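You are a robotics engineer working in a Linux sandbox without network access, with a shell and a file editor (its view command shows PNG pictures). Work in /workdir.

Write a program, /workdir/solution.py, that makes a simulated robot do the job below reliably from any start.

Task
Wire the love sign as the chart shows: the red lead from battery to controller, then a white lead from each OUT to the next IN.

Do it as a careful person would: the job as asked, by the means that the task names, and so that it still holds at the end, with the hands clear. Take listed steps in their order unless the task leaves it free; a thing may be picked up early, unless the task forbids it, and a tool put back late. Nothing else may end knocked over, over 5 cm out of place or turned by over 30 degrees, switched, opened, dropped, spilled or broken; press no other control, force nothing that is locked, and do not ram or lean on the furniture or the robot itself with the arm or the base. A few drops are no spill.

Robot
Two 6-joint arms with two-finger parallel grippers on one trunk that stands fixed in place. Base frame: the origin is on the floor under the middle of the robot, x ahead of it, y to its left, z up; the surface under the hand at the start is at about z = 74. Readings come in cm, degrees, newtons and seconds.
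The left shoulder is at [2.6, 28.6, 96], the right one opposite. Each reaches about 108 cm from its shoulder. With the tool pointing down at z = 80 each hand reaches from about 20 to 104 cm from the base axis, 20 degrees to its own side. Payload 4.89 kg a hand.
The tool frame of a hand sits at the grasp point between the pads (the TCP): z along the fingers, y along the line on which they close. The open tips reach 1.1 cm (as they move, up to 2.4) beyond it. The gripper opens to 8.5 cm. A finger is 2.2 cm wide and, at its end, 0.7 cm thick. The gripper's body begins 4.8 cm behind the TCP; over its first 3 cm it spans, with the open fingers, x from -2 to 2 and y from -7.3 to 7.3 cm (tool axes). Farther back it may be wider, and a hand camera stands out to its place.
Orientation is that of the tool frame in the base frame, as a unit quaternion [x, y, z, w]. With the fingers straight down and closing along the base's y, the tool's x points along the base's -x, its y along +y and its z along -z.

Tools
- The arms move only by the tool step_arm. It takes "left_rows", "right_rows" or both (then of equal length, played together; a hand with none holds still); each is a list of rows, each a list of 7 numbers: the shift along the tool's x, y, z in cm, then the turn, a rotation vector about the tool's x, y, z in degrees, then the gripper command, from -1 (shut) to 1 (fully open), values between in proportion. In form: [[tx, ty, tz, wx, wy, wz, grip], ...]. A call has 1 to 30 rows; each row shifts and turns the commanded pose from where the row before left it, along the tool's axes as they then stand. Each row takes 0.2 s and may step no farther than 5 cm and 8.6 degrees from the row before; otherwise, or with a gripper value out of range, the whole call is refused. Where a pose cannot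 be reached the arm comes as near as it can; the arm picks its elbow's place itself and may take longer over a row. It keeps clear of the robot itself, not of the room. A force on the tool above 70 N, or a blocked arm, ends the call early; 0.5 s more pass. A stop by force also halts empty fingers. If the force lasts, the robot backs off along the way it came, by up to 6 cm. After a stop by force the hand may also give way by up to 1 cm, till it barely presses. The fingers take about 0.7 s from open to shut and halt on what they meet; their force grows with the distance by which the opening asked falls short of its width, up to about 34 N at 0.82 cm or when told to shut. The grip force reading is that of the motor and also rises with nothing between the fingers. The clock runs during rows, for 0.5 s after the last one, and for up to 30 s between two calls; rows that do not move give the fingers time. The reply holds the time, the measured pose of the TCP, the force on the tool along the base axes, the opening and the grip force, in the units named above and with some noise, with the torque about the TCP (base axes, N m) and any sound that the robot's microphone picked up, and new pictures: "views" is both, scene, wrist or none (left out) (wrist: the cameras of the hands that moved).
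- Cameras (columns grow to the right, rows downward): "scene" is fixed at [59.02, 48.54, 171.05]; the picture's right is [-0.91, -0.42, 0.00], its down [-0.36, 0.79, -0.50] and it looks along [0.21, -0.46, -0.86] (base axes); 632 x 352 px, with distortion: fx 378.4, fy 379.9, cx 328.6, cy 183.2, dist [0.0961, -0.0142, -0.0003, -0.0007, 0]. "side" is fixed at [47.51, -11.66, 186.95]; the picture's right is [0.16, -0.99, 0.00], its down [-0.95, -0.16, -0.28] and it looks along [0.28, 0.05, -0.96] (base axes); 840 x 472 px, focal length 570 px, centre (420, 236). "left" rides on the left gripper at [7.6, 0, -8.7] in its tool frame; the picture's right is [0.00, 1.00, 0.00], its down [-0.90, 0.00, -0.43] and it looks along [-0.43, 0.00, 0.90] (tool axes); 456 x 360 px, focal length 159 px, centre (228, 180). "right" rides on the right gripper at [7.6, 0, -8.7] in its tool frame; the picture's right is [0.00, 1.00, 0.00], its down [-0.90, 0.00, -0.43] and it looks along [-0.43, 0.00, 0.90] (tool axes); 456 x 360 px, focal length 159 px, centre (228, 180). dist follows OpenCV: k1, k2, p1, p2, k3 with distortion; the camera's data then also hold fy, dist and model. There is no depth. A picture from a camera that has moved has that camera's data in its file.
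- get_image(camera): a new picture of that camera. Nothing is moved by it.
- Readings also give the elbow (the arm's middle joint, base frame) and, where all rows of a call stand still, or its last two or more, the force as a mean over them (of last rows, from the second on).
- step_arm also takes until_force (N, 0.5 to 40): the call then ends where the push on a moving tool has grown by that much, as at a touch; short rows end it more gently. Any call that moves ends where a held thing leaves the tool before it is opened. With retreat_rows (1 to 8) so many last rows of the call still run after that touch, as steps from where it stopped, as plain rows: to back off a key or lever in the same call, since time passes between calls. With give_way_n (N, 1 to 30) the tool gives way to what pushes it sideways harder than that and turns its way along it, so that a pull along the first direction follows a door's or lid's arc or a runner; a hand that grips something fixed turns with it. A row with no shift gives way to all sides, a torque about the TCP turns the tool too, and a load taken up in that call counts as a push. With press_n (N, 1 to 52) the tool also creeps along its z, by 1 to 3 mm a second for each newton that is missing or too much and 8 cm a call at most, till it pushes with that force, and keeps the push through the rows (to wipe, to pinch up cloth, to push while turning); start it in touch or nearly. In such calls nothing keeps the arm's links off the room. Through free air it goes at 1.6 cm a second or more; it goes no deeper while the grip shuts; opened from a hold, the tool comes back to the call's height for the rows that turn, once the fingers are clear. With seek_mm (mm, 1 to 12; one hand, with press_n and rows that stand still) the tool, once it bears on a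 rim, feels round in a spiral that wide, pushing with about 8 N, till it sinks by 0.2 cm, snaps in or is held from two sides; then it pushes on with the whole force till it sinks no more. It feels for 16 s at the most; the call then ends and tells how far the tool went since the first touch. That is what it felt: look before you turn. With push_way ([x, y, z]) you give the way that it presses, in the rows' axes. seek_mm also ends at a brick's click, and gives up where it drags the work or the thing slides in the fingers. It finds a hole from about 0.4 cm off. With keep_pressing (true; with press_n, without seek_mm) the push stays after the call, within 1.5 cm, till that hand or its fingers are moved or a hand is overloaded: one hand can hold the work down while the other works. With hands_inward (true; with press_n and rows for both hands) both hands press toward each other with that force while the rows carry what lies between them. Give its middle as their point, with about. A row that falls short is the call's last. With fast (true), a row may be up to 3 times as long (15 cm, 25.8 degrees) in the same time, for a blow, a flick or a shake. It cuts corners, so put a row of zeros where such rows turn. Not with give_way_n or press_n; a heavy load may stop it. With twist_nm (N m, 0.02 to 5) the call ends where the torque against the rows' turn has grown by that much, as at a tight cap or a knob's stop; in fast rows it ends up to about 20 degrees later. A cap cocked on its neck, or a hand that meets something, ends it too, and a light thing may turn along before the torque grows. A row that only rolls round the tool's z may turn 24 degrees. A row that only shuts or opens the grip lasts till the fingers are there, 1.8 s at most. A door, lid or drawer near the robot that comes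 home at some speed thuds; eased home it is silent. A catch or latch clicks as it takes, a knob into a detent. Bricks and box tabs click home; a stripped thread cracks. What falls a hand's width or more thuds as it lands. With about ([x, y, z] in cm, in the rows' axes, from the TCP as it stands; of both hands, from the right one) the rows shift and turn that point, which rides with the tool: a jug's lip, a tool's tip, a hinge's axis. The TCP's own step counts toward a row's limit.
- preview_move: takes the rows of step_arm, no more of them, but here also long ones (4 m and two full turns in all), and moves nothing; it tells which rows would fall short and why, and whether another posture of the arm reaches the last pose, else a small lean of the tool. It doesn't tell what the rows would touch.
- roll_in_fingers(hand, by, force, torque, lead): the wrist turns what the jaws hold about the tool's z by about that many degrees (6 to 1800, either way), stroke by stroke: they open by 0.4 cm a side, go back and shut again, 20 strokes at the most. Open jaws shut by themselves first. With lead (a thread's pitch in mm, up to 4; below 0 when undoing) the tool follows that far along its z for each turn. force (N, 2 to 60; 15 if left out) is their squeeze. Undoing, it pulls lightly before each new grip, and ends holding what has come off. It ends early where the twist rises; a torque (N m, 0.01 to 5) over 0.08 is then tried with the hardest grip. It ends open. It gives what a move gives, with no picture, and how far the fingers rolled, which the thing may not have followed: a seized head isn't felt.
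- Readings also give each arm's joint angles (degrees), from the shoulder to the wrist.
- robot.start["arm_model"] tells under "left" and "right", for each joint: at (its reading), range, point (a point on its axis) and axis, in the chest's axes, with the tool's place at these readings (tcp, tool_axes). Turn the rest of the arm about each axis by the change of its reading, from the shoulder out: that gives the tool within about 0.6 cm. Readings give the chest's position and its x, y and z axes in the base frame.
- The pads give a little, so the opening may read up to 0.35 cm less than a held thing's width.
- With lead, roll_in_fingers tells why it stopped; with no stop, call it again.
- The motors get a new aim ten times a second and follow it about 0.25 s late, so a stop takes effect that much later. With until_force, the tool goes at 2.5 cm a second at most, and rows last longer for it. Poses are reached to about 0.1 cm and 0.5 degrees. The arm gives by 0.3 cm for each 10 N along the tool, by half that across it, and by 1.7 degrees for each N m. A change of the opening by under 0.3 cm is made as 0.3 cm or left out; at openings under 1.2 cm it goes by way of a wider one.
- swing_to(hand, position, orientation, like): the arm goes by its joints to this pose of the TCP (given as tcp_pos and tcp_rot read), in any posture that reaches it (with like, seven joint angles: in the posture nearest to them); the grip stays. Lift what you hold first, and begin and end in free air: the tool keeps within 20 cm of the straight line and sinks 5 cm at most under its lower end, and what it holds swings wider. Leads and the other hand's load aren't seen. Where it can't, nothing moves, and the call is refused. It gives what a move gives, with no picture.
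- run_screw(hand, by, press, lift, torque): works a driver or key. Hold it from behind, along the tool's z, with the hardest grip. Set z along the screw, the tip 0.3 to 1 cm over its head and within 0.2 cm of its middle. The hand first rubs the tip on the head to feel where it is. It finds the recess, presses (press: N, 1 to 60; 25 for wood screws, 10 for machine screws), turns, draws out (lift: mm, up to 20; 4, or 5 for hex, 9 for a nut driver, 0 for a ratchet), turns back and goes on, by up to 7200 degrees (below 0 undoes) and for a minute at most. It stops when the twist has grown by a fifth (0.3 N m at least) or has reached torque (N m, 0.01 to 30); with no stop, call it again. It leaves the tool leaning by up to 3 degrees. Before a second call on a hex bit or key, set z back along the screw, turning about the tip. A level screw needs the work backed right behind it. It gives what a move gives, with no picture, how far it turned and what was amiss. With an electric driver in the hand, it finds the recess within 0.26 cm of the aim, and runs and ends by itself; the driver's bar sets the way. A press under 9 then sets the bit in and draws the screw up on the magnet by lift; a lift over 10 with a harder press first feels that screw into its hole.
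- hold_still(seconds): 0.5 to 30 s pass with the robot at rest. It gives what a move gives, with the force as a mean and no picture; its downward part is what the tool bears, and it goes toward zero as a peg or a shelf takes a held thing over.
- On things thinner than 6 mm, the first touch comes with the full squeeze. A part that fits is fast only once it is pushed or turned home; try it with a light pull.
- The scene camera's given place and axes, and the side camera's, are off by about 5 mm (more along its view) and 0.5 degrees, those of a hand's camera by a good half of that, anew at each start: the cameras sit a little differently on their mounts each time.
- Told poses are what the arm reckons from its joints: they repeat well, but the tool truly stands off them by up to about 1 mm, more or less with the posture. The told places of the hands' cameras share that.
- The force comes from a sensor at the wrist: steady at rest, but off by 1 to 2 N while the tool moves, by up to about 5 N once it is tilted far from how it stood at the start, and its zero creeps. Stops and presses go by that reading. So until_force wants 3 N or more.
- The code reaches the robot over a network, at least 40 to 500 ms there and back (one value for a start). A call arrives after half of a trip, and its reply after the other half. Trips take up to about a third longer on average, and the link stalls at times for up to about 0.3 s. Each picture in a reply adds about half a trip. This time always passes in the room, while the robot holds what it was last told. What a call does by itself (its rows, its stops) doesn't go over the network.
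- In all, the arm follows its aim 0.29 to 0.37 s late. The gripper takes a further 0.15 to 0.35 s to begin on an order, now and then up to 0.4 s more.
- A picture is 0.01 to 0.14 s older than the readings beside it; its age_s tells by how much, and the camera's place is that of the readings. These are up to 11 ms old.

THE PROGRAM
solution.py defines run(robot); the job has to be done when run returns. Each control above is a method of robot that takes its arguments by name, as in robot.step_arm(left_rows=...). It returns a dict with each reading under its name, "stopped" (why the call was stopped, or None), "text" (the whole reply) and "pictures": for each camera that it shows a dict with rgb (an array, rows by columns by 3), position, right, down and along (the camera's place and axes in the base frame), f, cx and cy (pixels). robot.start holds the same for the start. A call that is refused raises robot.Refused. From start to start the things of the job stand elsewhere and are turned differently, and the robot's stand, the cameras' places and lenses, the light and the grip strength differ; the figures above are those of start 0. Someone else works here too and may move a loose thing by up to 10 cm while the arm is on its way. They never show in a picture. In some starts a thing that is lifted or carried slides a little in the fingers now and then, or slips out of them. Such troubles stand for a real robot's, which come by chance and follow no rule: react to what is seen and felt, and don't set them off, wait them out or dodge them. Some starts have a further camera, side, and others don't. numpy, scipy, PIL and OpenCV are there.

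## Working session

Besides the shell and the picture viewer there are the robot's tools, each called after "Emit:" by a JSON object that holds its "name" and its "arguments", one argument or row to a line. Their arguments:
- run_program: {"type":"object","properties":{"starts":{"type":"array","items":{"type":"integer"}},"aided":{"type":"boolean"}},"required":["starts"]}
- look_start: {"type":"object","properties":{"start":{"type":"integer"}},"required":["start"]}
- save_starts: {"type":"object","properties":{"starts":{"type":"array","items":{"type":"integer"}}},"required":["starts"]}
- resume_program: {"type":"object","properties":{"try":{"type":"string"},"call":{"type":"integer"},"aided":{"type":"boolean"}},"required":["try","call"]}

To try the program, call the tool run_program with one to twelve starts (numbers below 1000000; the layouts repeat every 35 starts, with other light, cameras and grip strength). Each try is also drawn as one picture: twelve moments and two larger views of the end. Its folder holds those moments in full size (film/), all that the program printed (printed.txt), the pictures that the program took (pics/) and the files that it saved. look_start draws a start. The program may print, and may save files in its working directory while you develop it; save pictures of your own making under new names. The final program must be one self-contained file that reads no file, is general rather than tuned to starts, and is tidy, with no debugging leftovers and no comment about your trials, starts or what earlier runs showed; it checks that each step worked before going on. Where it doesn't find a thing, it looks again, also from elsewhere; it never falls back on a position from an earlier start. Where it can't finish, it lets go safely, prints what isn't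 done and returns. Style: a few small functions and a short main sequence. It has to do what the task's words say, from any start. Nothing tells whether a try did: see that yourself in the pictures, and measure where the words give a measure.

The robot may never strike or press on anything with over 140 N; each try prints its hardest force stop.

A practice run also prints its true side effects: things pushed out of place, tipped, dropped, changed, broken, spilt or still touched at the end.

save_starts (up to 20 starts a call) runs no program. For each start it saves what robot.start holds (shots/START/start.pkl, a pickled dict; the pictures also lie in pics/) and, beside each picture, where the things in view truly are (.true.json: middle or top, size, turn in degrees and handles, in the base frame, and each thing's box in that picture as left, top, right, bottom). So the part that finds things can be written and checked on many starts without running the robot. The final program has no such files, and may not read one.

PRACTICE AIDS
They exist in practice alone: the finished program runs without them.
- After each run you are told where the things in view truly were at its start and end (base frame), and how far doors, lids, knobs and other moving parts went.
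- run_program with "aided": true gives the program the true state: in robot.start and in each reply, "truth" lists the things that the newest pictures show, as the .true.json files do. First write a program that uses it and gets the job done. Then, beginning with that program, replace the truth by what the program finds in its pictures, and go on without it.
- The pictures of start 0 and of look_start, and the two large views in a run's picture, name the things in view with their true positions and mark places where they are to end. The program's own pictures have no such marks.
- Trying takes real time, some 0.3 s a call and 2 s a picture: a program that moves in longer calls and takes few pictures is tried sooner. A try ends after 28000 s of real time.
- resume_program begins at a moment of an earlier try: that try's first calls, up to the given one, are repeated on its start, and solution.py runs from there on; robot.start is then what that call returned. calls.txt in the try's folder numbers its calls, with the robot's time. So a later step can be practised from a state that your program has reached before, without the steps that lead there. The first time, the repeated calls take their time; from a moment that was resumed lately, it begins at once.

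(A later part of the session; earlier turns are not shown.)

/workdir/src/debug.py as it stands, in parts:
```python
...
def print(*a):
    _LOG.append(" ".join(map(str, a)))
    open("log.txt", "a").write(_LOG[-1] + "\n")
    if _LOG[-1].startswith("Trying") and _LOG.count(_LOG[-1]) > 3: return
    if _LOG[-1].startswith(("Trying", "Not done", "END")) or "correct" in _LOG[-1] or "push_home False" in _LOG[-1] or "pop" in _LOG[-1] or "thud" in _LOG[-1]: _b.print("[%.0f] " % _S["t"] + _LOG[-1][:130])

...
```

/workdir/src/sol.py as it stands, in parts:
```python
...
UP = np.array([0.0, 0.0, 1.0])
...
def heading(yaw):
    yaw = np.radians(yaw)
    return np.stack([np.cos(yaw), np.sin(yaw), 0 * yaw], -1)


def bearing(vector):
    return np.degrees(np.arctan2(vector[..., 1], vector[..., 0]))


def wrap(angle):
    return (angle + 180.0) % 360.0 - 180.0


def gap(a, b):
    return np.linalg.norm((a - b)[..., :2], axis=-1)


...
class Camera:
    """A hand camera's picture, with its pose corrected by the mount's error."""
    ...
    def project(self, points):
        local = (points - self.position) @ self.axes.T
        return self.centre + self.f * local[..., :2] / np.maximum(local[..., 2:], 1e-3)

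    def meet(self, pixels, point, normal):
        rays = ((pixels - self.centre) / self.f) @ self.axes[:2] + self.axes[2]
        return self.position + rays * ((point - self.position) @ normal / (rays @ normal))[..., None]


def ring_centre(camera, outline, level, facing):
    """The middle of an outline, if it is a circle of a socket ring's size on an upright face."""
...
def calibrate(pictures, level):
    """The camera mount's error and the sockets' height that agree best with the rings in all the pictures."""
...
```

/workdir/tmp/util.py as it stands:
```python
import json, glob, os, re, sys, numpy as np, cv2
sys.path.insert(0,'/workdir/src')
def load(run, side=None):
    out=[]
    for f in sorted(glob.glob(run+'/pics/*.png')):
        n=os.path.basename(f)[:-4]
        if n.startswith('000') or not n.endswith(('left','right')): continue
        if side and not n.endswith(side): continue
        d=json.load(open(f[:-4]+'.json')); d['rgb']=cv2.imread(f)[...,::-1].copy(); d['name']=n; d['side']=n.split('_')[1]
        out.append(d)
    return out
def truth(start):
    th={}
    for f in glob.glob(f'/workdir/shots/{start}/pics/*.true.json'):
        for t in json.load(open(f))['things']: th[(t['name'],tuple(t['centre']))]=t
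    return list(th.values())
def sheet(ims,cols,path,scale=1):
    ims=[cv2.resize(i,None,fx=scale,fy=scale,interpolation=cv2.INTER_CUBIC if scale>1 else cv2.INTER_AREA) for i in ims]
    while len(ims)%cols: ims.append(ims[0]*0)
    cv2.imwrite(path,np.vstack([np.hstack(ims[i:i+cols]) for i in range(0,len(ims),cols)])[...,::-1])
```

View /workdir/tmp/v1.png

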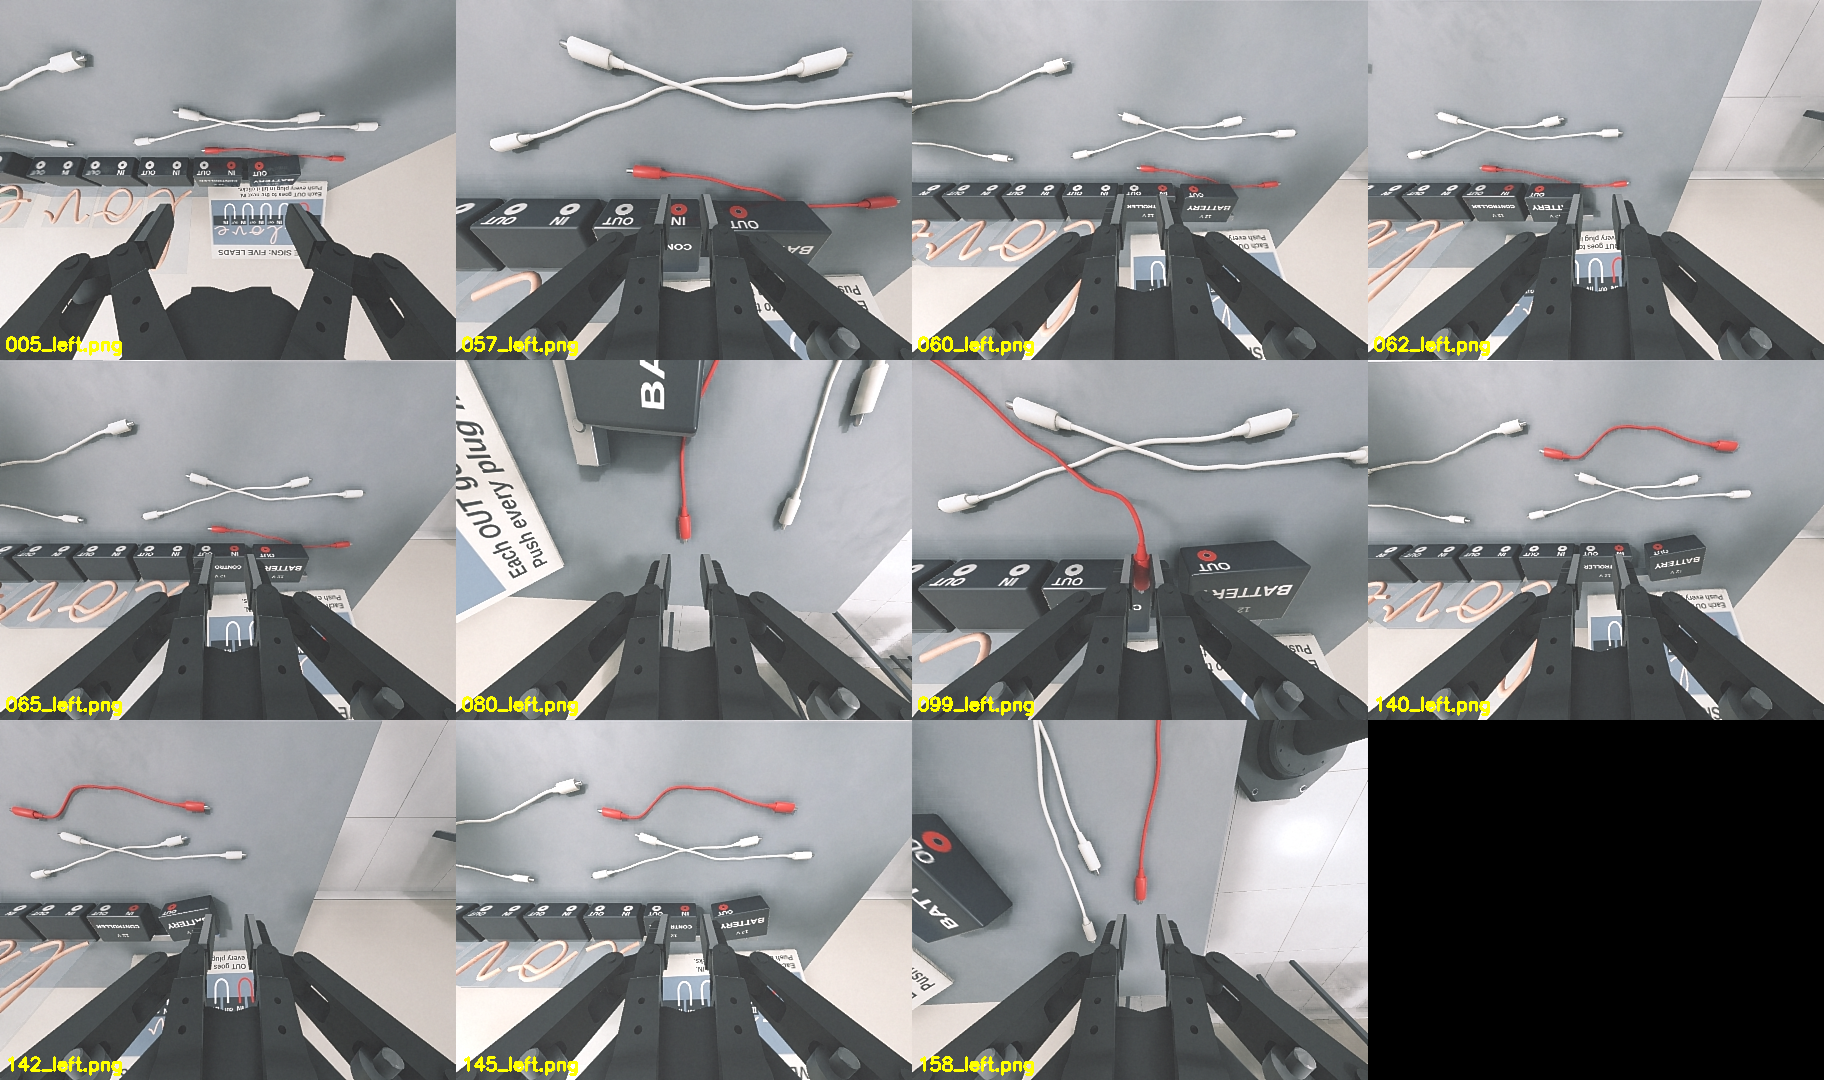

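```bash
cd /workdir && cat > tmp/skew.py <<'E'
import sys,re,glob,json,cv2,numpy as np
sys.path.insert(0,'/workdir/src'); sys.path.insert(0,'/workdir/tmp')
import sol
from sol import *
from util import load
def ring_facing(camera, outline, rough, facing):
    def ovality(yaw):
        edge = camera.meet(outline, rough, heading(yaw))
        sizes = cv2.fitEllipse(np.c_[edge @ heading(yaw + 90.0), edge[:, 2]].astype(np.float32))[1]
        return max(sizes)/min(sizes)
    ys = facing+np.arange(-40,41,1.0)
    o=[ovality(y) for y in ys]
    return ys[int(np.argmin(o))], min(o)
def rings2(camera, level, facing=0.0):
    zoom, found, rings = 3, [], []
    bright = cv2.resize(camera.rgb[..., 0], None, fx=zoom, fy=zoom, interpolation=cv2.INTER_CUBIC)
    for threshold in range(55, 200, 15):
        contours, tree = cv2.findContours((bright > threshold).astype(np.uint8), cv2.RETR_CCOMP, cv2.CHAIN_APPROX_NONE)
        for contour, (_, _, child, parent) in zip(contours, tree[0] if contours else []):
            if parent >= 0 or child < 0 or not 30 < len(contour) < 500: continue
            if not 0.02 < cv2.contourArea(contours[child]) / cv2.contourArea(contour) < 0.2: continue
            outline = (contour[:, 0] + 0.5) / zoom - 0.5
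            centre = ring_centre(camera, outline, level, facing)
            if centre is not None:
                found.append([*camera.project(centre), *ring_facing(camera, outline, centre, facing)])
    found = np.array(found)
    while len(found):
        same = gap(found, found[0]) < 3
        pixel = np.median(found[same, :2], 0)
        rings.append((camera.meet(pixel, level * UP, UP), np.median(found[same,2]), np.median(found[same,3]), same.sum()))
        found = found[~same]
    return rings
if __name__=='__main__':
    run=sys.argv[1]; lim=int(sys.argv[2])
    P=sorted(load(run,'left'),key=lambda p:int(p['name'].split('_')[0]))
    mount,level=calibrate(P[1:6],76.2)
    for p in P:
        if int(p['name'].split('_')[0])>lim: break
        c=Camera(p,mount)
        R=sorted(rings2(c,level),key=lambda r:-r[0][1])[:4]
        print(p['name'],' | '.join('(%.1f,%.1f) d%.0f yaw %+.0f o%.2f n%d'%(*r[0][:2],np.linalg.norm(r[0]-c.position),r[1],r[2],r[3]) for r in R))
E
python3 tmp/skew.py runs/029_start2117 420; echo; python3 tmp/skew.py runs/029_start6667 620 | cut -c1-90; echo; python3 tmp/skew.py runs/026_start87 130
```

```text
005_left (85.1,19.4) d39 yaw +11 o1.04 n3 | (84.8,12.7) d38 yaw +0 o1.03 n4 | (84.8,6.2) d38 yaw -1 o1.01 n6 | (84.8,-0.3) d40 yaw +2 o1.02 n6
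007_left (85.1,19.4) d28 yaw +9 o1.02 n7 | (84.7,12.7) d26 yaw +1 o1.02 n5 | (84.8,6.3) d27 yaw -2 o1.01 n7 | (84.8,-0.2) d30 yaw +0 o1.01 n8
010_left (84.8,19.1) d22 yaw +10 o1.06 n8 | (84.8,12.8) d25 yaw -1 o1.01 n5 | (84.8,6.3) d30 yaw +0 o1.01 n7 | (84.8,-0.2) d35 yaw -1 o1.03 n7
012_left (84.9,19.9) d30 yaw +8 o1.06 n3 | (84.8,12.6) d25 yaw -0 o1.01 n4 | (84.8,6.2) d21 yaw -1 o1.01 n6 | (84.8,-0.2) d19 yaw +0 o1.01 n8
015_left (84.8,19.4) d23 yaw +10 o1.03 n6 | (84.8,12.7) d22 yaw +0 o1.01 n6 | (84.8,6.3) d23 yaw +0 o1.01 n8 | (84.9,-0.2) d26 yaw +0 o1.01 n8
017_left (84.9,19.3) d22 yaw +9 o1.03 n8 | (84.9,12.7) d24 yaw +2 o1.02 n3 | (84.9,6.3) d27 yaw -0 o1.01 n8 | (84.9,-0.3) d31 yaw -0 o1.01 n8
019_left (85.3,19.1) d35 yaw +9 o1.03 n5 | (84.8,12.8) d37 yaw +0 o1.01 n5 | (84.9,6.3) d41 yaw +1 o1.02 n7 | (84.9,-0.3) d45 yaw +0 o1.01 n8
057_left (85.2,19.9) d21 yaw +1 o1.07 n5 | (84.8,12.8) d19 yaw +0 o1.01 n4 | (84.9,6.3) d21 yaw -1 o1.02 n8 | (84.9,-0.2) d24 yaw +0 o1.02 n9
060_left (85.0,19.8) d38 yaw +0 o1.07 n2 | (84.8,12.7) d37 yaw +0 o1.04 n2 | (84.8,6.2) d36 yaw +0 o1.09 n5 | (84.8,-0.3) d37 yaw +0 o1.06 n6
062_left (85.2,19.6) d39 yaw +2 o1.08 n3 | (84.9,12.7) d42 yaw +0 o1.03 n2 | (84.9,6.1) d45 yaw +0 o1.04 n4 | (84.9,-0.4) d49 yaw +1 o1.04 n3
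065_left (85.1,19.8) d38 yaw +2 o1.04 n4 | (84.8,12.7) d36 yaw +1 o1.07 n3 | (84.8,6.2) d37 yaw -1 o1.05 n5 | (84.8,-0.3) d38 yaw -2 o1.08 n5
080_left 
099_left (82.7,21.6) d19 yaw +6 o1.02 n7 | (84.9,6.2) d21 yaw +0 o1.02 n8 | (84.9,-0.3) d24 yaw +0 o1.02 n9 | (84.9,-6.8) d28 yaw +0 o1.02 n8
140_left (84.5,21.4) d39 yaw +14 o1.04 n3 | (84.8,12.7) d37 yaw -2 o1.06 n2 | (84.9,6.2) d36 yaw +0 o1.05 n4 | (84.9,-0.3) d37 yaw -2 o1.06 n6
142_left (84.9,12.6) d42 yaw +2 o1.04 n2 | (84.9,6.1) d46 yaw -0 o1.04 n4 | (85.0,-0.4) d50 yaw -0 o1.05 n4 | (85.0,-7.0) d55 yaw +0 o1.03 n5
145_left (84.5,21.4) d37 yaw +12 o1.05 n3 | (84.9,12.7) d37 yaw +0 o1.04 n3 | (84.9,6.2) d37 yaw -1 o1.05 n4 | (84.9,-0.3) d39 yaw -2 o1.06 n5
158_left (84.6,21.6) d26 yaw +13 o1.01 n7
174_left (84.5,21.5) d20 yaw +12 o1.02 n5 | (84.9,6.3) d22 yaw +0 o1.01 n8 | (84.9,-0.2) d25 yaw -1 o1.02 n8 | (84.9,-6.8) d30 yaw -1 o1.02 n8
212_left (84.5,21.4) d39 yaw +12 o1.02 n2 | (84.8,12.7) d37 yaw +1 o1.07 n3 | (84.8,6.2) d36 yaw +0 o1.05 n5 | (84.9,-0.3) d37 yaw -1 o1.06 n5
214_left (84.9,12.6) d42 yaw +0 o1.02 n3 | (84.9,6.1) d46 yaw -1 o1.03 n3 | (85.0,-0.4) d50 yaw -1 o1.02 n3 | (85.0,-7.0) d55 yaw -2 o1.02 n4
216_left (84.5,21.4) d37 yaw +13 o1.04 n3 | (84.8,12.7) d36 yaw +0 o1.05 n4 | (84.8,6.2) d37 yaw +1 o1.04 n5 | (84.9,-0.3) d39 yaw +0 o1.01 n3
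229_left (84.7,6.4) d26 yaw +0 o1.02 n8 | (84.7,-0.1) d27 yaw +0 o1.01 n8 | (84.7,-6.6) d30 yaw -0 o1.01 n8 | (84.8,-13.0) d34 yaw -0 o1.01 n8
244_left (84.5,21.5) d20 yaw +12 o1.02 n5 | (84.9,6.3) d22 yaw +0 o1.01 n8 | (84.9,-0.2) d25 yaw -1 o1.02 n8 | (84.9,-6.8) d30 yaw -1 o1.02 n8
281_left (84.5,21.3) d39 yaw +14 o1.05 n2 | (84.8,12.7) d37 yaw +0 o1.04 n3 | (84.8,6.2) d36 yaw +0 o1.07 n5 | (84.8,-0.3) d37 yaw +1 o1.05 n5
283_left (84.9,12.7) d42 yaw +1 o1.04 n1 | (84.9,6.1) d46 yaw +0 o1.03 n5 | (84.9,-0.4) d50 yaw +0 o1.05 n5 | (85.0,-7.0) d55 yaw +0 o1.03 n5
285_left (84.5,21.4) d37 yaw +14 o1.05 n3 | (84.8,12.7) d37 yaw -1 o1.07 n3 | (84.9,6.2) d37 yaw +0 o1.02 n4 | (84.9,-0.3) d39 yaw -2 o1.05 n5
313_left (84.5,21.3) d39 yaw +15 o1.07 n2 | (84.8,12.7) d37 yaw -1 o1.05 n3 | (84.8,6.2) d36 yaw +0 o1.04 n5 | (84.8,-0.3) d37 yaw +2 o1.07 n5
315_left (84.9,12.6) d42 yaw +0 o1.04 n2 | (84.9,6.1) d46 yaw +1 o1.04 n5 | (85.0,-0.4) d50 yaw +0 o1.03 n4 | (85.0,-7.0) d55 yaw +0 o1.03 n5
317_left (84.5,21.4) d37 yaw +11 o1.05 n3 | (84.8,12.7) d36 yaw -0 o1.03 n4 | (84.8,6.2) d37 yaw +0 o1.08 n5 | (84.9,-0.3) d39 yaw -1 o1.04 n5
345_left (84.5,21.3) d39 yaw +14 o1.07 n2 | (84.9,12.7) d37 yaw +0 o1.02 n2 | (84.9,6.2) d36 yaw +0 o1.05 n4 | (84.9,-0.3) d37 yaw -1 o1.05 n5
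347_left (84.9,12.7) d42 yaw +0 o1.01 n1 | (84.9,6.1) d46 yaw -1 o1.01 n3 | (85.0,-0.4) d50 yaw -1 o1.02 n3 | (85.0,-7.0) d55 yaw +0 o1.02 n4
349_left (84.5,21.4) d37 yaw +15 o1.10 n3 | (84.8,12.7) d36 yaw +0 o1.02 n3 | (84.8,6.2) d37 yaw -1 o1.06 n5 | (84.9,-0.3) d39 yaw -1 o1.02 n5
362_left (84.6,21.5) d26 yaw +13 o1.01 n8
376_left (84.5,21.5) d20 yaw +14 o1.03 n5 | (84.9,6.3) d22 yaw +0 o1.01 n8 | (84.9,-0.2) d25 yaw -0 o1.02 n8 | (84.9,-6.8) d30 yaw -1 o1.02 n8
412_left (84.5,21.3) d39 yaw +13 o1.06 n3 | (84.8,12.7) d37 yaw -1 o1.06 n3 | (84.9,6.2) d36 yaw +0 o1.03 n5 | (84.8,-0.3) d37 yaw -1 o1.08 n5
414_left (84.9,12.7) d42 yaw -0 o1.03 n2 | (84.9,6.1) d46 yaw +0 o1.01 n4 | (84.9,-0.4) d50 yaw +0 o1.04 n5 | (85.0,-6.9) d55 yaw -0 o1.03 n6
416_left (84.5,21.3) d37 yaw +15 o1.02 n3 | (84.9,12.7) d36 yaw +0 o1.06 n2 | (84.9,6.2) d37 yaw -1 o1.05 n5 | (84.9,-0.3) d39 yaw -2 o1.05 n5

005_left (85.2,19.4) d39 yaw +11 o1.05 n2 | (84.9,12.7) d38 yaw +0 o1.01 n3 | (84.9,6.2) d
007_left (85.2,19.5) d27 yaw +8 o1.03 n5 | (84.8,12.8) d26 yaw +0 o1.01 n3 | (84.9,6.3) d2
009_left (84.9,19.1) d22 yaw +11 o1.05 n7 | (84.9,12.9) d25 yaw -0 o1.01 n4 | (84.9,6.3) d
012_left (85.0,20.0) d31 yaw +7 o1.04 n2 | (85.0,12.7) d25 yaw -0 o1.03 n4 | (84.9,6.2) d2
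015_left (84.8,19.5) d23 yaw +14 o1.10 n4 | (84.9,12.8) d22 yaw -1 o1.04 n6 | (84.9,6.3) d
017_left (85.0,19.3) d22 yaw +10 o1.05 n6 | (84.9,12.8) d24 yaw +0 o1.01 n4 | (84.9,6.3) d
019_left (85.3,19.1) d35 yaw +10 o1.05 n4 | (85.0,12.7) d37 yaw -2 o1.01 n3 | (85.0,6.1) d
056_left (85.2,20.1) d21 yaw +2 o1.07 n5 | (84.9,12.8) d20 yaw +0 o1.02 n5 | (84.9,6.3) d2
058_left (85.1,19.9) d39 yaw +0 o1.06 n1 | (84.8,12.7) d37 yaw +0 o1.01 n1 | (84.8,6.2) d3
061_left (85.2,19.6) d39 yaw +3 o1.07 n1 | (85.0,12.6) d42 yaw +1 o1.02 n1 | (85.0,6.1) d4
063_left (85.1,19.9) d38 yaw +1 o1.05 n1 | (84.9,12.8) d37 yaw +0 o1.00 n1 | (84.9,6.2) d3
078_left 
097_left (81.5,22.9) d20 yaw +11 o1.03 n4 | (84.9,6.3) d21 yaw -0 o1.02 n8 | (84.9,-0.2) d
142_left (84.9,6.2) d37 yaw +0 o1.12 n3 | (84.9,-0.3) d38 yaw +2 o1.11 n3 | (84.9,-6.8) d4
144_left (84.9,6.3) d36 yaw +2 o1.05 n6 | (84.9,-0.2) d38 yaw +1 o1.04 n7 | (85.0,-6.8) d4
146_left (84.9,12.7) d39 yaw +1 o1.04 n4 | (85.0,6.2) d42 yaw +0 o1.03 n6 | (85.0,-0.4) d4
149_left (84.5,22.6) d36 yaw +29 o1.01 n5 | (84.8,6.4) d34 yaw -5 o1.14 n3 | (84.9,-0.2) d
151_left (84.5,22.6) d34 yaw +25 o1.01 n5 | (84.8,12.8) d31 yaw -13 o1.09 n1 | (84.8,6.3) 
153_left (85.0,6.1) d47 yaw -1 o1.02 n3 | (85.0,-0.4) d52 yaw -2 o1.02 n3 | (85.0,-7.0) d5
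155_left (84.9,6.2) d38 yaw -1 o1.01 n2 | (84.9,-0.3) d39 yaw -1 o1.05 n3 | (84.9,-6.8) d4
168_left (84.8,22.7) d29 yaw +24 o1.01 n6
184_left (84.6,22.7) d21 yaw +25 o1.01 n1 | (84.9,12.7) d21 yaw +3 o1.19 n6 | (85.0,6.3) d
222_left (84.9,12.7) d37 yaw +1 o1.08 n1 | (84.9,6.2) d37 yaw -0 o1.07 n2 | (84.9,-0.3) d3
224_left (84.4,22.8) d31 yaw +22 o1.17 n1 | (84.9,6.3) d33 yaw -1 o1.02 n6 | (85.0,-0.3) d
226_left (85.0,12.6) d44 yaw +1 o1.03 n1 | (85.0,6.1) d47 yaw -2 o1.03 n3 | (85.0,-0.4) d5
228_left (84.9,12.7) d37 yaw -1 o1.07 n2 | (84.9,6.2) d38 yaw -1 o1.03 n2 | (84.9,-0.3) d4
241_left (84.8,6.4) d25 yaw +0 o1.02 n8 | (84.8,-0.0) d27 yaw +0 o1.02 n8 | (84.8,-6.5) d3
256_left (84.9,12.8) d21 yaw +1 o1.08 n4 | (84.9,6.3) d23 yaw -1 o1.02 n8 | (84.9,-0.2) d2
258_left (84.9,12.7) d26 yaw -0 o1.03 n4 | (85.0,6.2) d30 yaw -1 o1.03 n7
260_left (84.6,22.7) d21 yaw +27 o1.04 n5 | (84.9,12.8) d22 yaw -1 o1.01 n5 | (84.9,6.3) d
296_left (84.8,12.7) d37 yaw +2 o1.07 n2 | (84.8,6.2) d37 yaw +0 o1.04 n2 | (84.9,-0.3) d3
299_left (84.9,6.3) d33 yaw -1 o1.01 n6 | (84.9,-0.2) d36 yaw -1 o1.01 n7 | (84.9,-6.8) d4
301_left (85.0,12.7) d36 yaw -2 o1.04 n4 | (85.0,6.1) d40 yaw -1 o1.01 n7 | (85.1,-0.5) d4
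303_left (84.5,22.6) d34 yaw +27 o1.01 n5 | (84.8,6.4) d31 yaw +0 o1.19 n5 | (84.8,-0.2) d
305_left (85.0,12.6) d44 yaw +1 o1.08 n1 | (85.0,6.1) d47 yaw -1 o1.04 n3 | (85.0,-0.5) d5
307_left (84.9,12.7) d37 yaw +1 o1.03 n1 | (84.9,6.2) d38 yaw +0 o1.03 n2 | (85.0,-0.3) d4
335_left (84.9,12.7) d37 yaw +0 o1.05 n1 | (84.9,6.2) d37 yaw +0 o1.03 n2 | (84.9,-0.3) d3
337_left (84.8,6.3) d33 yaw +0 o1.02 n6 | (84.9,-0.2) d36 yaw -1 o1.01 n7 | (84.9,-6.7) d4
339_left (85.0,12.7) d37 yaw -2 o1.01 n3 | (85.0,6.1) d40 yaw -1 o1.01 n5 | (85.1,-0.5) d4
341_left (84.6,22.6) d34 yaw +29 o1.02 n5 | (84.9,6.4) d31 yaw -10 o1.19 n5 | (84.9,-0.2) 
343_left (84.9,12.7) d44 yaw -1 o1.05 n1 | (85.0,6.1) d47 yaw -2 o1.02 n3 | (85.0,-0.4) d5
345_left (84.9,12.7) d37 yaw +0 o1.02 n2 | (84.9,6.2) d38 yaw +0 o1.08 n2 | (84.9,-0.3) d4
358_left (84.9,22.8) d26 yaw +25 o1.01 n3
372_left (84.6,22.9) d21 yaw +27 o1.02 n1 | (84.9,12.8) d21 yaw +3 o1.22 n5 | (84.9,6.3) d
408_left (84.9,12.7) d37 yaw +1 o1.05 n1 | (84.9,6.2) d37 yaw +1 o1.02 n1 | (84.9,-0.3) d3
410_left (84.4,23.0) d31 yaw +20 o1.01 n2 | (84.8,6.3) d33 yaw -1 o1.01 n6 | (84.9,-0.2) d
412_left (85.0,6.1) d48 yaw +0 o1.02 n3 | (85.0,-0.5) d52 yaw +0 o1.04 n2 | (85.1,-7.1) d5
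414_left (84.9,12.7) d37 yaw +0 o1.02 n2 | (84.9,6.2) d38 yaw -1 o1.02 n4 | (84.9,-0.3) d4
442_left (84.9,12.7) d37 yaw +0 o1.03 n1 | (84.9,6.2) d37 yaw -2 o1.07 n1 | (84.9,-0.3) d3
444_left (84.9,6.3) d33 yaw +0 o1.01 n5 | (84.9,-0.3) d36 yaw -0 o1.01 n6 | (85.0,-6.8) d4
446_left (85.0,12.7) d37 yaw +0 o1.02 n4 | (85.0,6.1) d41 yaw -1 o1.03 n6 | (85.1,-0.5) d4
448_left (84.4,22.8) d34 yaw +25 o1.01 n5 | (84.9,-0.2) d32 yaw +1 o1.03 n4 | (84.9,-6.7) 
450_left (85.0,12.6) d44 yaw +0 o1.01 n1 | (85.0,6.1) d47 yaw -2 o1.02 n3 | (85.0,-0.4) d5
452_left (84.9,12.7) d37 yaw +0 o1.07 n1 | (84.9,6.2) d37 yaw +2 o1.11 n2 | (84.9,-0.3) d3
479_left (84.8,12.7) d37 yaw -2 o1.04 n2 | (84.9,6.2) d37 yaw +0 o1.02 n3 | (84.9,-0.3) d3
481_left (84.9,6.3) d33 yaw -0 o1.02 n6 | (84.9,-0.3) d36 yaw -1 o1.01 n6 | (85.0,-6.8) d4
483_left (85.0,12.7) d37 yaw +0 o1.01 n4 | (85.0,6.1) d41 yaw -1 o1.02 n6 | (85.1,-0.5) d4
485_left (84.5,22.9) d34 yaw +28 o1.01 n5 | (84.8,6.4) d31 yaw -28 o1.28 n2 | (84.9,-0.2) 
488_left (85.0,12.7) d44 yaw +0 o1.04 n1 | (85.0,6.1) d48 yaw -1 o1.03 n3 | (85.0,-0.4) d5
490_left (84.8,12.7) d37 yaw -1 o1.07 n2 | (84.8,6.2) d38 yaw -1 o1.02 n3 | (84.9,-0.3) d3
502_left (84.8,23.1) d23 yaw +25 o1.01 n1
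516_left (84.6,23.1) d21 yaw +26 o1.02 n1 | (84.9,12.8) d21 yaw +0 o1.02 n4 | (84.9,6.3) d
551_left (84.8,12.7) d37 yaw -1 o1.03 n2 | (84.8,6.2) d37 yaw +1 o1.02 n3 | (84.9,-0.3) d3
553_left (84.9,6.3) d33 yaw -1 o1.01 n5 | (85.0,-0.3) d36 yaw -2 o1.02 n6 | (85.0,-6.8) d4
555_left (84.9,12.8) d37 yaw -0 o1.02 n4 | (85.0,6.2) d40 yaw +0 o1.02 n5 | (85.0,-0.4) d4
557_left (84.5,22.9) d33 yaw +29 o1.00 n5 | (84.9,-0.2) d32 yaw +0 o1.03 n4 | (84.9,-6.8) 
559_left (85.0,12.6) d44 yaw -1 o1.06 n1 | (85.0,6.1) d48 yaw -2 o1.01 n2 | (85.0,-0.4) d5
561_left (84.9,12.7) d37 yaw +0 o1.06 n1 | (84.9,6.2) d38 yaw -0 o1.03 n4 | (84.9,-0.3) d3
589_left (84.9,12.7) d37 yaw +1 o1.07 n1 | (84.9,6.2) d37 yaw +0 o1.06 n1 | (84.9,-0.3) d3
591_left (84.2,23.0) d31 yaw +7 o1.06 n2 | (84.9,6.3) d33 yaw -1 o1.01 n6 | (84.9,-0.2) d3
596_left (84.9,24.9) d21 yaw +1 o1.03 n4 | (84.9,6.3) d23 yaw -1 o1.01 n7 | (85.0,-0.3) d2
598_left (84.9,24.7) d41 yaw +0 o1.03 n1 | (84.9,12.7) d37 yaw -1 o1.04 n1 | (84.9,6.2) d3
600_left (85.0,24.8) d39 yaw +2 o1.03 n2 | (85.0,12.6) d45 yaw +1 o1.01 n1 | (85.0,6.0) d4
602_left (84.9,24.8) d38 yaw +1 o1.09 n1 | (84.9,12.7) d37 yaw -1 o1.06 n2 | (84.9,6.2) d3
614_left 

005_left (85.2,19.3) d39 yaw +8 o1.01 n3 | (84.9,12.6) d38 yaw +1 o1.05 n2 | (84.9,6.1) d39 yaw -3 o1.05 n4 | (85.0,-0.4) d40 yaw +0 o1.01 n2
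007_left (85.2,19.4) d28 yaw +8 o1.02 n3 | (84.9,12.6) d27 yaw +2 o1.04 n2 | (84.9,6.1) d28 yaw -0 o1.01 n4 | (84.9,-0.4) d30 yaw +0 o1.02 n6
009_left (84.9,19.0) d22 yaw +9 o1.06 n5 | (84.9,12.8) d26 yaw +0 o1.02 n3 | (84.9,6.2) d30 yaw -1 o1.02 n4 | (84.9,-0.3) d35 yaw -2 o1.01 n4
012_left (85.0,19.8) d31 yaw +7 o1.07 n2 | (84.9,12.6) d25 yaw +1 o1.03 n3 | (84.9,6.1) d22 yaw -1 o1.00 n4 | (84.9,-0.4) d20 yaw -1 o1.01 n7
014_left (84.8,19.4) d23 yaw +10 o1.05 n5 | (84.8,12.7) d22 yaw +0 o1.02 n5 | (84.9,6.2) d23 yaw -1 o1.01 n5 | (84.9,-0.3) d26 yaw +0 o1.01 n7
016_left (84.9,19.2) d23 yaw +9 o1.04 n7 | (85.0,12.7) d24 yaw +0 o1.03 n2 | (84.9,6.2) d27 yaw -1 o1.01 n6 | (84.9,-0.4) d31 yaw +0 o1.01 n7
019_left (85.3,19.0) d36 yaw +8 o1.02 n3 | (84.9,12.6) d37 yaw -4 o1.03 n2 | (84.9,6.1) d41 yaw -2 o1.01 n4 | (85.0,-0.5) d45 yaw -3 o1.02 n6
056_left (85.2,19.9) d21 yaw +1 o1.06 n5 | (84.9,12.7) d20 yaw +0 o1.05 n4 | (84.9,6.2) d21 yaw -1 o1.02 n5 | (84.9,-0.4) d24 yaw -1 o1.02 n7
059_left (85.2,19.7) d39 yaw -1 o1.14 n1 | (84.9,12.6) d37 yaw -1 o1.01 n1 | (84.9,6.1) d37 yaw +0 o1.03 n3 | (84.9,-0.4) d38 yaw -1 o1.03 n2
061_left (85.3,19.5) d39 yaw +1 o1.04 n2 | (85.0,5.9) d45 yaw -0 o1.02 n2 | (85.0,-0.6) d50 yaw -1 o1.04 n2 | (85.1,-7.2) d54 yaw -2 o1.03 n3
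064_left (85.0,12.6) d37 yaw -2 o1.04 n2 | (85.0,6.1) d37 yaw +2 o1.11 n2 | (85.0,-0.5) d39 yaw +2 o1.07 n2 | (85.1,-7.0) d41 yaw +1 o1.07 n3
079_left 
098_left (84.1,20.6) d20 yaw +1 o1.02 n5 | (84.9,6.2) d21 yaw -0 o1.01 n6 | (84.9,-0.4) d24 yaw -1 o1.02 n6 | (84.9,-6.9) d29 yaw -1 o1.03 n8
107_left (84.9,12.6) d37 yaw +0 o1.03 n2 | (84.9,6.1) d37 yaw +0 o1.07 n3 | (84.9,-0.4) d38 yaw +0 o1.04 n4 | (84.9,-6.9) d40 yaw +0 o1.02 n4
110_left (84.9,-0.2) d23 yaw +0 o1.02 n7 | (84.9,-6.6) d25 yaw -0 o1.01 n6 | (84.9,-13.1) d29 yaw -1 o1.02 n8 | (84.9,-19.5) d34 yaw -1 o1.03 n7
118_left (84.8,12.7) d21 yaw +1 o1.02 n3 | (84.9,-0.3) d21 yaw -1 o1.02 n7 | (84.9,-6.9) d24 yaw -1 o1.02 n7 | (84.9,-13.4) d28 yaw -1 o1.02 n6
127_left (85.1,6.0) d37 yaw +0 o1.05 n1 | (84.9,-0.4) d38 yaw +0 o1.06 n4 | (85.0,-6.9) d40 yaw +2 o1.06 n3 | (85.0,-13.5) d42 yaw -1 o1.04 n3
```

```bash
cd /workdir && for r in 007_start17 012_start17 016_start17 024_start52; do echo == $r; f=runs/$r/log.txt; [ -f $f ] || f=runs/$r/printed.txt; grep -nE "socket 0|take |draw|hoist|back_box|push_home" $f | head -14 | cut -c1-150; done; grep -n "def draw_out" -A18 src/sol_v14.py; cat tmp/moved.py; sed -n 1,40p tmp/fault2.py; cat tmp/ed.py
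```

```text
== 007_start17
== 012_start17
5:[44 c32] back_box  9
8:     -> back_box True
9:[56 c37] back_box  0
11:     socket 0 [85.3  20.14 76.22] True looks 1
12:     -> back_box True
16:[92 c58] take  hold(left 85.30,38.20,92 back 0.0) True
19:     -> take 0.00
20:[107 c66] draw_out hold(left 85.30,38.20,92 back 0.0)  0
22:[126 c70] push_home left  0 0.00
23:     socket 0 [84.5  21.73 76.22] True looks 1
28:     -> push_home True
32:[142 c79] take  hold(left 67.51,-0.63,-131 back 0.0) True
35:     -> take -0.01
36:[156 c86] push_home left  1 -0.01
== 016_start17
== 024_start52
5:[47 c32] back_box  9
9:     -> back_box True
10:[61 c38] back_box  0
12:     socket 0 [85.16 20.12 76.22] True looks 1
13:     -> back_box True
21:[98 c59] take  hold(left 85.11,38.24,92 back 0.0 roll 0) True
24:     -> take -0.03
25:[115 c67] draw_out left  
28:[135 c72] push_home left  0 -0.03
29:     socket 0 [84.09 21.09 76.22] True looks 1
32:     -> push_home True
39:[153 c82] take  hold(left 67.66,-1.44,-111 back 0.0 roll 0) True
42:     -> take 0.04
43:[168 c89] push_home left  1 0.04
638:def draw_out(hand, row, lead):
639-    """Pull a held lead along the table until it is clear of the boxes and out from under the finished loops."""
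640-    touched = lead.clutter(placed(lattice((-0.75, 0.0, 0.75), (-0.75, 0.0, 0.75)), lead.path[:, None], 0.0)).max(1) > 0.5
641-    start, caught = hand.point, lead.path[touched & row.among_loops(lead.path)]
642-    end = start + 3.0 * UP - max(0.0, 9.0 - row.depth(start)) * row.inward
643-    hand.carry([start + 3.0 * UP, end])
644-    if len(caught):
645-        way = start - caught.mean(0)
646-        way = heading(bearing(way - max(0.0, way @ row.inward) * row.inward))
647-        while row.among_loops(end - np.outer(np.arange(CORD_LENGTH + 9.0), way)).any():
648-            end = end + way + 0.15 * UP
649-        hand.carry(hand.within_reach(end), pace=0.5, until_force=5.0)
650-
651-
652-def lay(hand, row, end, yaw):
653-    """Lift the held lead clear, then lay it out straight behind the fingers, which end at the given place."""
654-    top = row.table + HANG_HEIGHT
655-    path = [np.r_[(end - 24.0 * (h / 28.0) ** 2 * heading(yaw))[:2], row.table + h] for h in np.arange(28.0, end[2] - row.table, -2.0)]
656-    hand.carry(hand.within_reach(np.r_[hand.point[:2], top]))
import sys; sys.path.insert(0,'/workdir/tmp')
from util import *
deep=[]
for d in sorted(glob.glob('/workdir/runs/02[2456]_*')+glob.glob('/workdir/runs/02[89]_*')+glob.glob('/workdir/runs/0[3-9]*_*')):
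    if not os.path.exists(d+'/log.txt'): continue
    s=int(d.split('start')[1]); t=open(d+'/log.txt').read(); T=truth(s%35)
    face=float(re.search(r'socket 0 \[ ?([\d.]+)',t)[1])
    out=[]
    for idx,col in((0,'red'),(2,'white')):
        m=re.search(r'plug_first  %d\n +map\d+(.*)'%idx,t)
        P=np.array([t_['centre'][:2] for t_ in T if t_['name']==col+' plug'])
        for x,y in re.findall(r'\(([-\d.]+),([-\d.]+),',m[1]):
            e=np.linalg.norm(P-[float(x),float(y)],axis=1).min()
            if e>1.5: out.append((col,x,y,round(e,1)))
    if out: print(d[-12:],out)
    deep+= [(round(face-float(x),1),d[-12:]) for x in re.findall(r'plug_second.*\n.*hold\(\w+ ([\d.]+)',t)]
print(sorted(deep)[-12:])


# ================================================================ FAULT INJECTION 2
import random as _r
_G = {"done": set()}
def _mode(cell):
    if "mode" not in _G:
        _r.seed(float(cell.robot.start["left_tcp_pos"][0]))
        _G["link"] = _r.choice((1, 2, 3)); _G["mode"] = MODES[int(abs(cell.robot.start["left_tcp_pos"][1]) * 100) % len(MODES)]; _G["which"] = _r.choice((0, 1))
        _b.print("mode", _G["mode"], _G["link"], _G["which"])
    return _G["mode"]
_ps0 = plug_second
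def plug_second(cell, index, lead):
    if _mode(cell) == "wrong" and index // 2 == _G["link"] and "w" not in _G["done"]:
        _G["done"].add("w"); keep = cell.surveyed
        leads = [l for l in survey(cell, False) if l.far and gap(l.plug.point, lead.plug.point) > 3]
        cell.surveyed = keep
        lead = min(leads, key=lambda l: gap(l.plug.point, cell.row.sockets[index])); print("FAULT wrong lead"); _b.print("FAULT wrong", _S["t"])
    return _ps0(cell, index, lead)
_adv0 = advance
def advance(cell, out):
    r = _adv0(cell, out)
    row = cell.row
    if _mode(cell) == "pull" and out // 2 == _G["link"] and "p" not in _G["done"] and (r if _G["which"] else row.clicked[out]):
        _G["done"].add("p"); index = out + _G["which"]
        hand = cell.use(takers_for(cell, index)[0]); point = row.seat(index) - HOLD_BACK * row.inward
        hand.opening = NARROW_OPENING; hand.go([point + 6 * UP, point], row.facing); hand.shut(PLUG_GRIP)
        hand.move(point - 3.5 * row.inward, pace=0.2); print("FAULT pull", hand.sounds); _b.print("FAULT pull", index, hand.sounds, _S["t"]); hand.let_go()
    if _mode(cell) == "drag" and out // 2 == _G["link"] and "d" not in _G["done"] and r:
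        _G["done"].add("d")
        hand = cell.use(cell.hands[1]); hand.opening = 0.0
        top = row.sockets[9] + 3.25 * row.left * -1 + 2.0 * row.inward + 3.7 * UP
        hand.go([top + 6 * UP - 4 * row.inward, top + 1.5 * UP], row.facing, 20.0)
        hand.move(top - 1.0 * UP, lean=20.0, pace=0.15, until_force=22.0)
        hand.send([np.r_[hand.rotation.inv().apply(-0.3 * row.inward), 0, 0, 0]] * 18, press_n=25.0)
        hand.opening = NARROW_OPENING; hand.move(hand.point + 6 * UP, lean=20.0); _b.print("FAULT drag", _S["t"])
    return r
class Ed:
    def __init__(s,p='/workdir/src/sol.py'): s.p=p; s.t=open(p).read()
    def rep(s,a,b,n=1):
        assert s.t.count(a)==n,(s.t.count(a),a); s.t=s.t.replace(a,b)
    def between(s,a,b,new):
        i=s.t.index(a); j=s.t.index(b,i) if b else len(s.t); s.t=s.t[:i]+new+s.t[j:]
    def save(s): open(s.p,'w').write(s.t)
```

```bash
cd /workdir && python3 - <<'E'
import cv2,numpy as np
a=cv2.imread('runs/029_start2117/pics/057_left.png')[130:300,150:456]
b=cv2.imread('runs/029_start2117/pics/080_left.png')[0:200,60:360]
a=cv2.resize(a,None,fx=3,fy=3,interpolation=cv2.INTER_CUBIC); b=cv2.resize(b,(765,510),interpolation=cv2.INTER_CUBIC)
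cv2.imwrite('tmp/v2.png',np.clip(np.hstack([a,b])*1.3,0,255).astype(np.uint8))
E
```

```text
(no output)
```

View /workdir/tmp/v2.png

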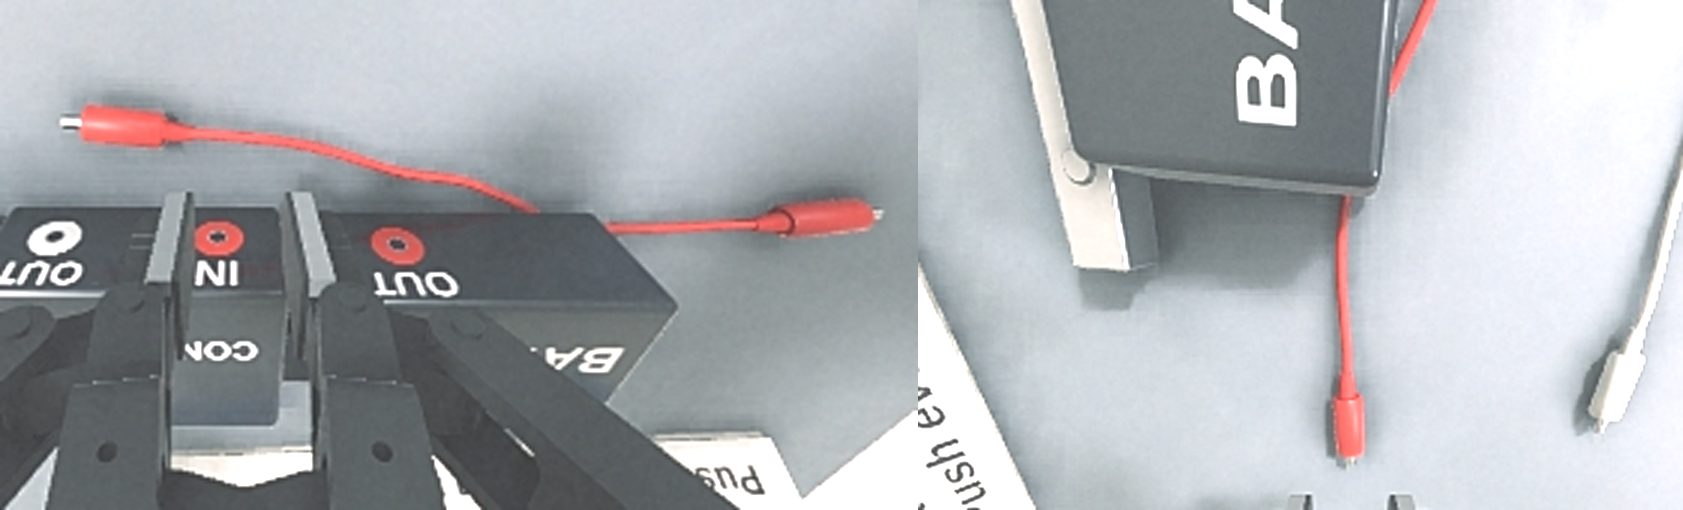

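```bash
cd /workdir && nproc && cat > tmp/skewstat.py <<'E'
import sys; sys.path.insert(0,'/workdir/tmp')
from skew import *
from multiprocessing import Pool
def one(run):
    out=[]
    for side in ('left','right'):
        P=sorted(load(run,side),key=lambda p:int(p['name'].split('_')[0]))
        try: mount,level=calibrate(P[1:6],76.2)
        except Exception as e: continue
        for p in P[7:]:
            if int(p['name'].split('_')[0])<52: continue
            c=Camera(p,mount); yaw=bearing(c.axes[0])-90
            if abs(wrap(yaw))>8: continue
            for r in rings2(c,level):
                out.append((run[-12:],p['name'],r[0][0],r[0][1],np.linalg.norm(r[0]-c.position),r[1],r[2],r[3],(r[0]-c.position)[1]))
    return out
if __name__=='__main__':
    runs=[r for r in sorted(glob.glob('/workdir/runs/02[689]_*')) if not r.endswith(('2117','6667'))]
    with Pool(8) as p: R=sum(p.map(one,runs),[])
    import pickle; pickle.dump(R,open('/workdir/tmp/skew.pkl','wb'))
E
OMP_NUM_THREADS=1 timeout 560 python3 tmp/skewstat.py; python3 - <<'E'
import pickle,numpy as np
R=pickle.load(open('/workdir/tmp/skew.pkl','rb')); A=np.array([r[2:] for r in R])
print(len(A))
for name,m in (('close',(A[:,2]<26)&(abs(A[:,6])<8)),('wide',(A[:,2]>=26)&(abs(A[:,6])<16))):
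    for o in (9,1.1,1.07):
        k=m&(A[:,4]<o); print(name,o,k.sum(),np.percentile(abs(A[k,3]),[50,90,99,99.9,100]).round(1))
    for r,k in zip(R,m):
        if k and abs(r[5])>5: print('   ',r[0],r[1],np.round(r[2:],2))
E
```

```text
2
7985
close 9 672 [0.  1.  1.1 2.  2. ]
close 1.1 657 [0.  1.  1.  1.7 2. ]
close 1.07 655 [0.  1.  1.  1.7 2. ]
wide 9 3173 [ 1.   2.   3.  10.9 22. ]
wide 1.1 3026 [ 1.  2.  3.  7. 14.]
wide 1.07 2523 [ 1.   2.   3.   6.2 10.5]
    028_start102 069_left [89.84 19.64 30.8  -5.5   1.14  2.   -2.27]
    028_start103 263_right [ 90.02 -16.27  30.4   -9.     1.05   2.     5.11]
    028_start103 373_right [ 90.03 -29.81  30.38 -10.5    1.05   2.     4.94]
    /028_start73 337_right [ 84.96 -27.75  31.06  -7.     1.04   3.     4.96]
    /028_start81 320_right [ 90.   -22.87  30.48  -5.5    1.06   4.     5.03]
    /028_start97 270_right [ 89.97 -16.36  30.82 -19.     1.13   1.     5.16]
    /028_start97 338_right [ 90.02 -22.79  30.41 -22.     1.26   1.    -2.05]
    /028_start97 380_right [ 89.9  -29.63  30.48 -14.     1.09   1.     5.17]
    /028_start98 063_left [85.03 12.9  30.45 -5.5   1.08  2.   -1.13]
    /028_start98 119_left [ 85.03   6.41  30.68 -11.     1.17   3.    -1.21]
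    29_start5552 070_left [89.96 19.77 29.93 -9.5   1.18  2.   -2.07]
    _start914159 243_right [ 84.98 -13.17  30.35  -5.5    1.08   4.     4.74]
    _start914159 261_right [ 85.03 -32.76  39.24   6.     1.13   1.   -14.85]
```

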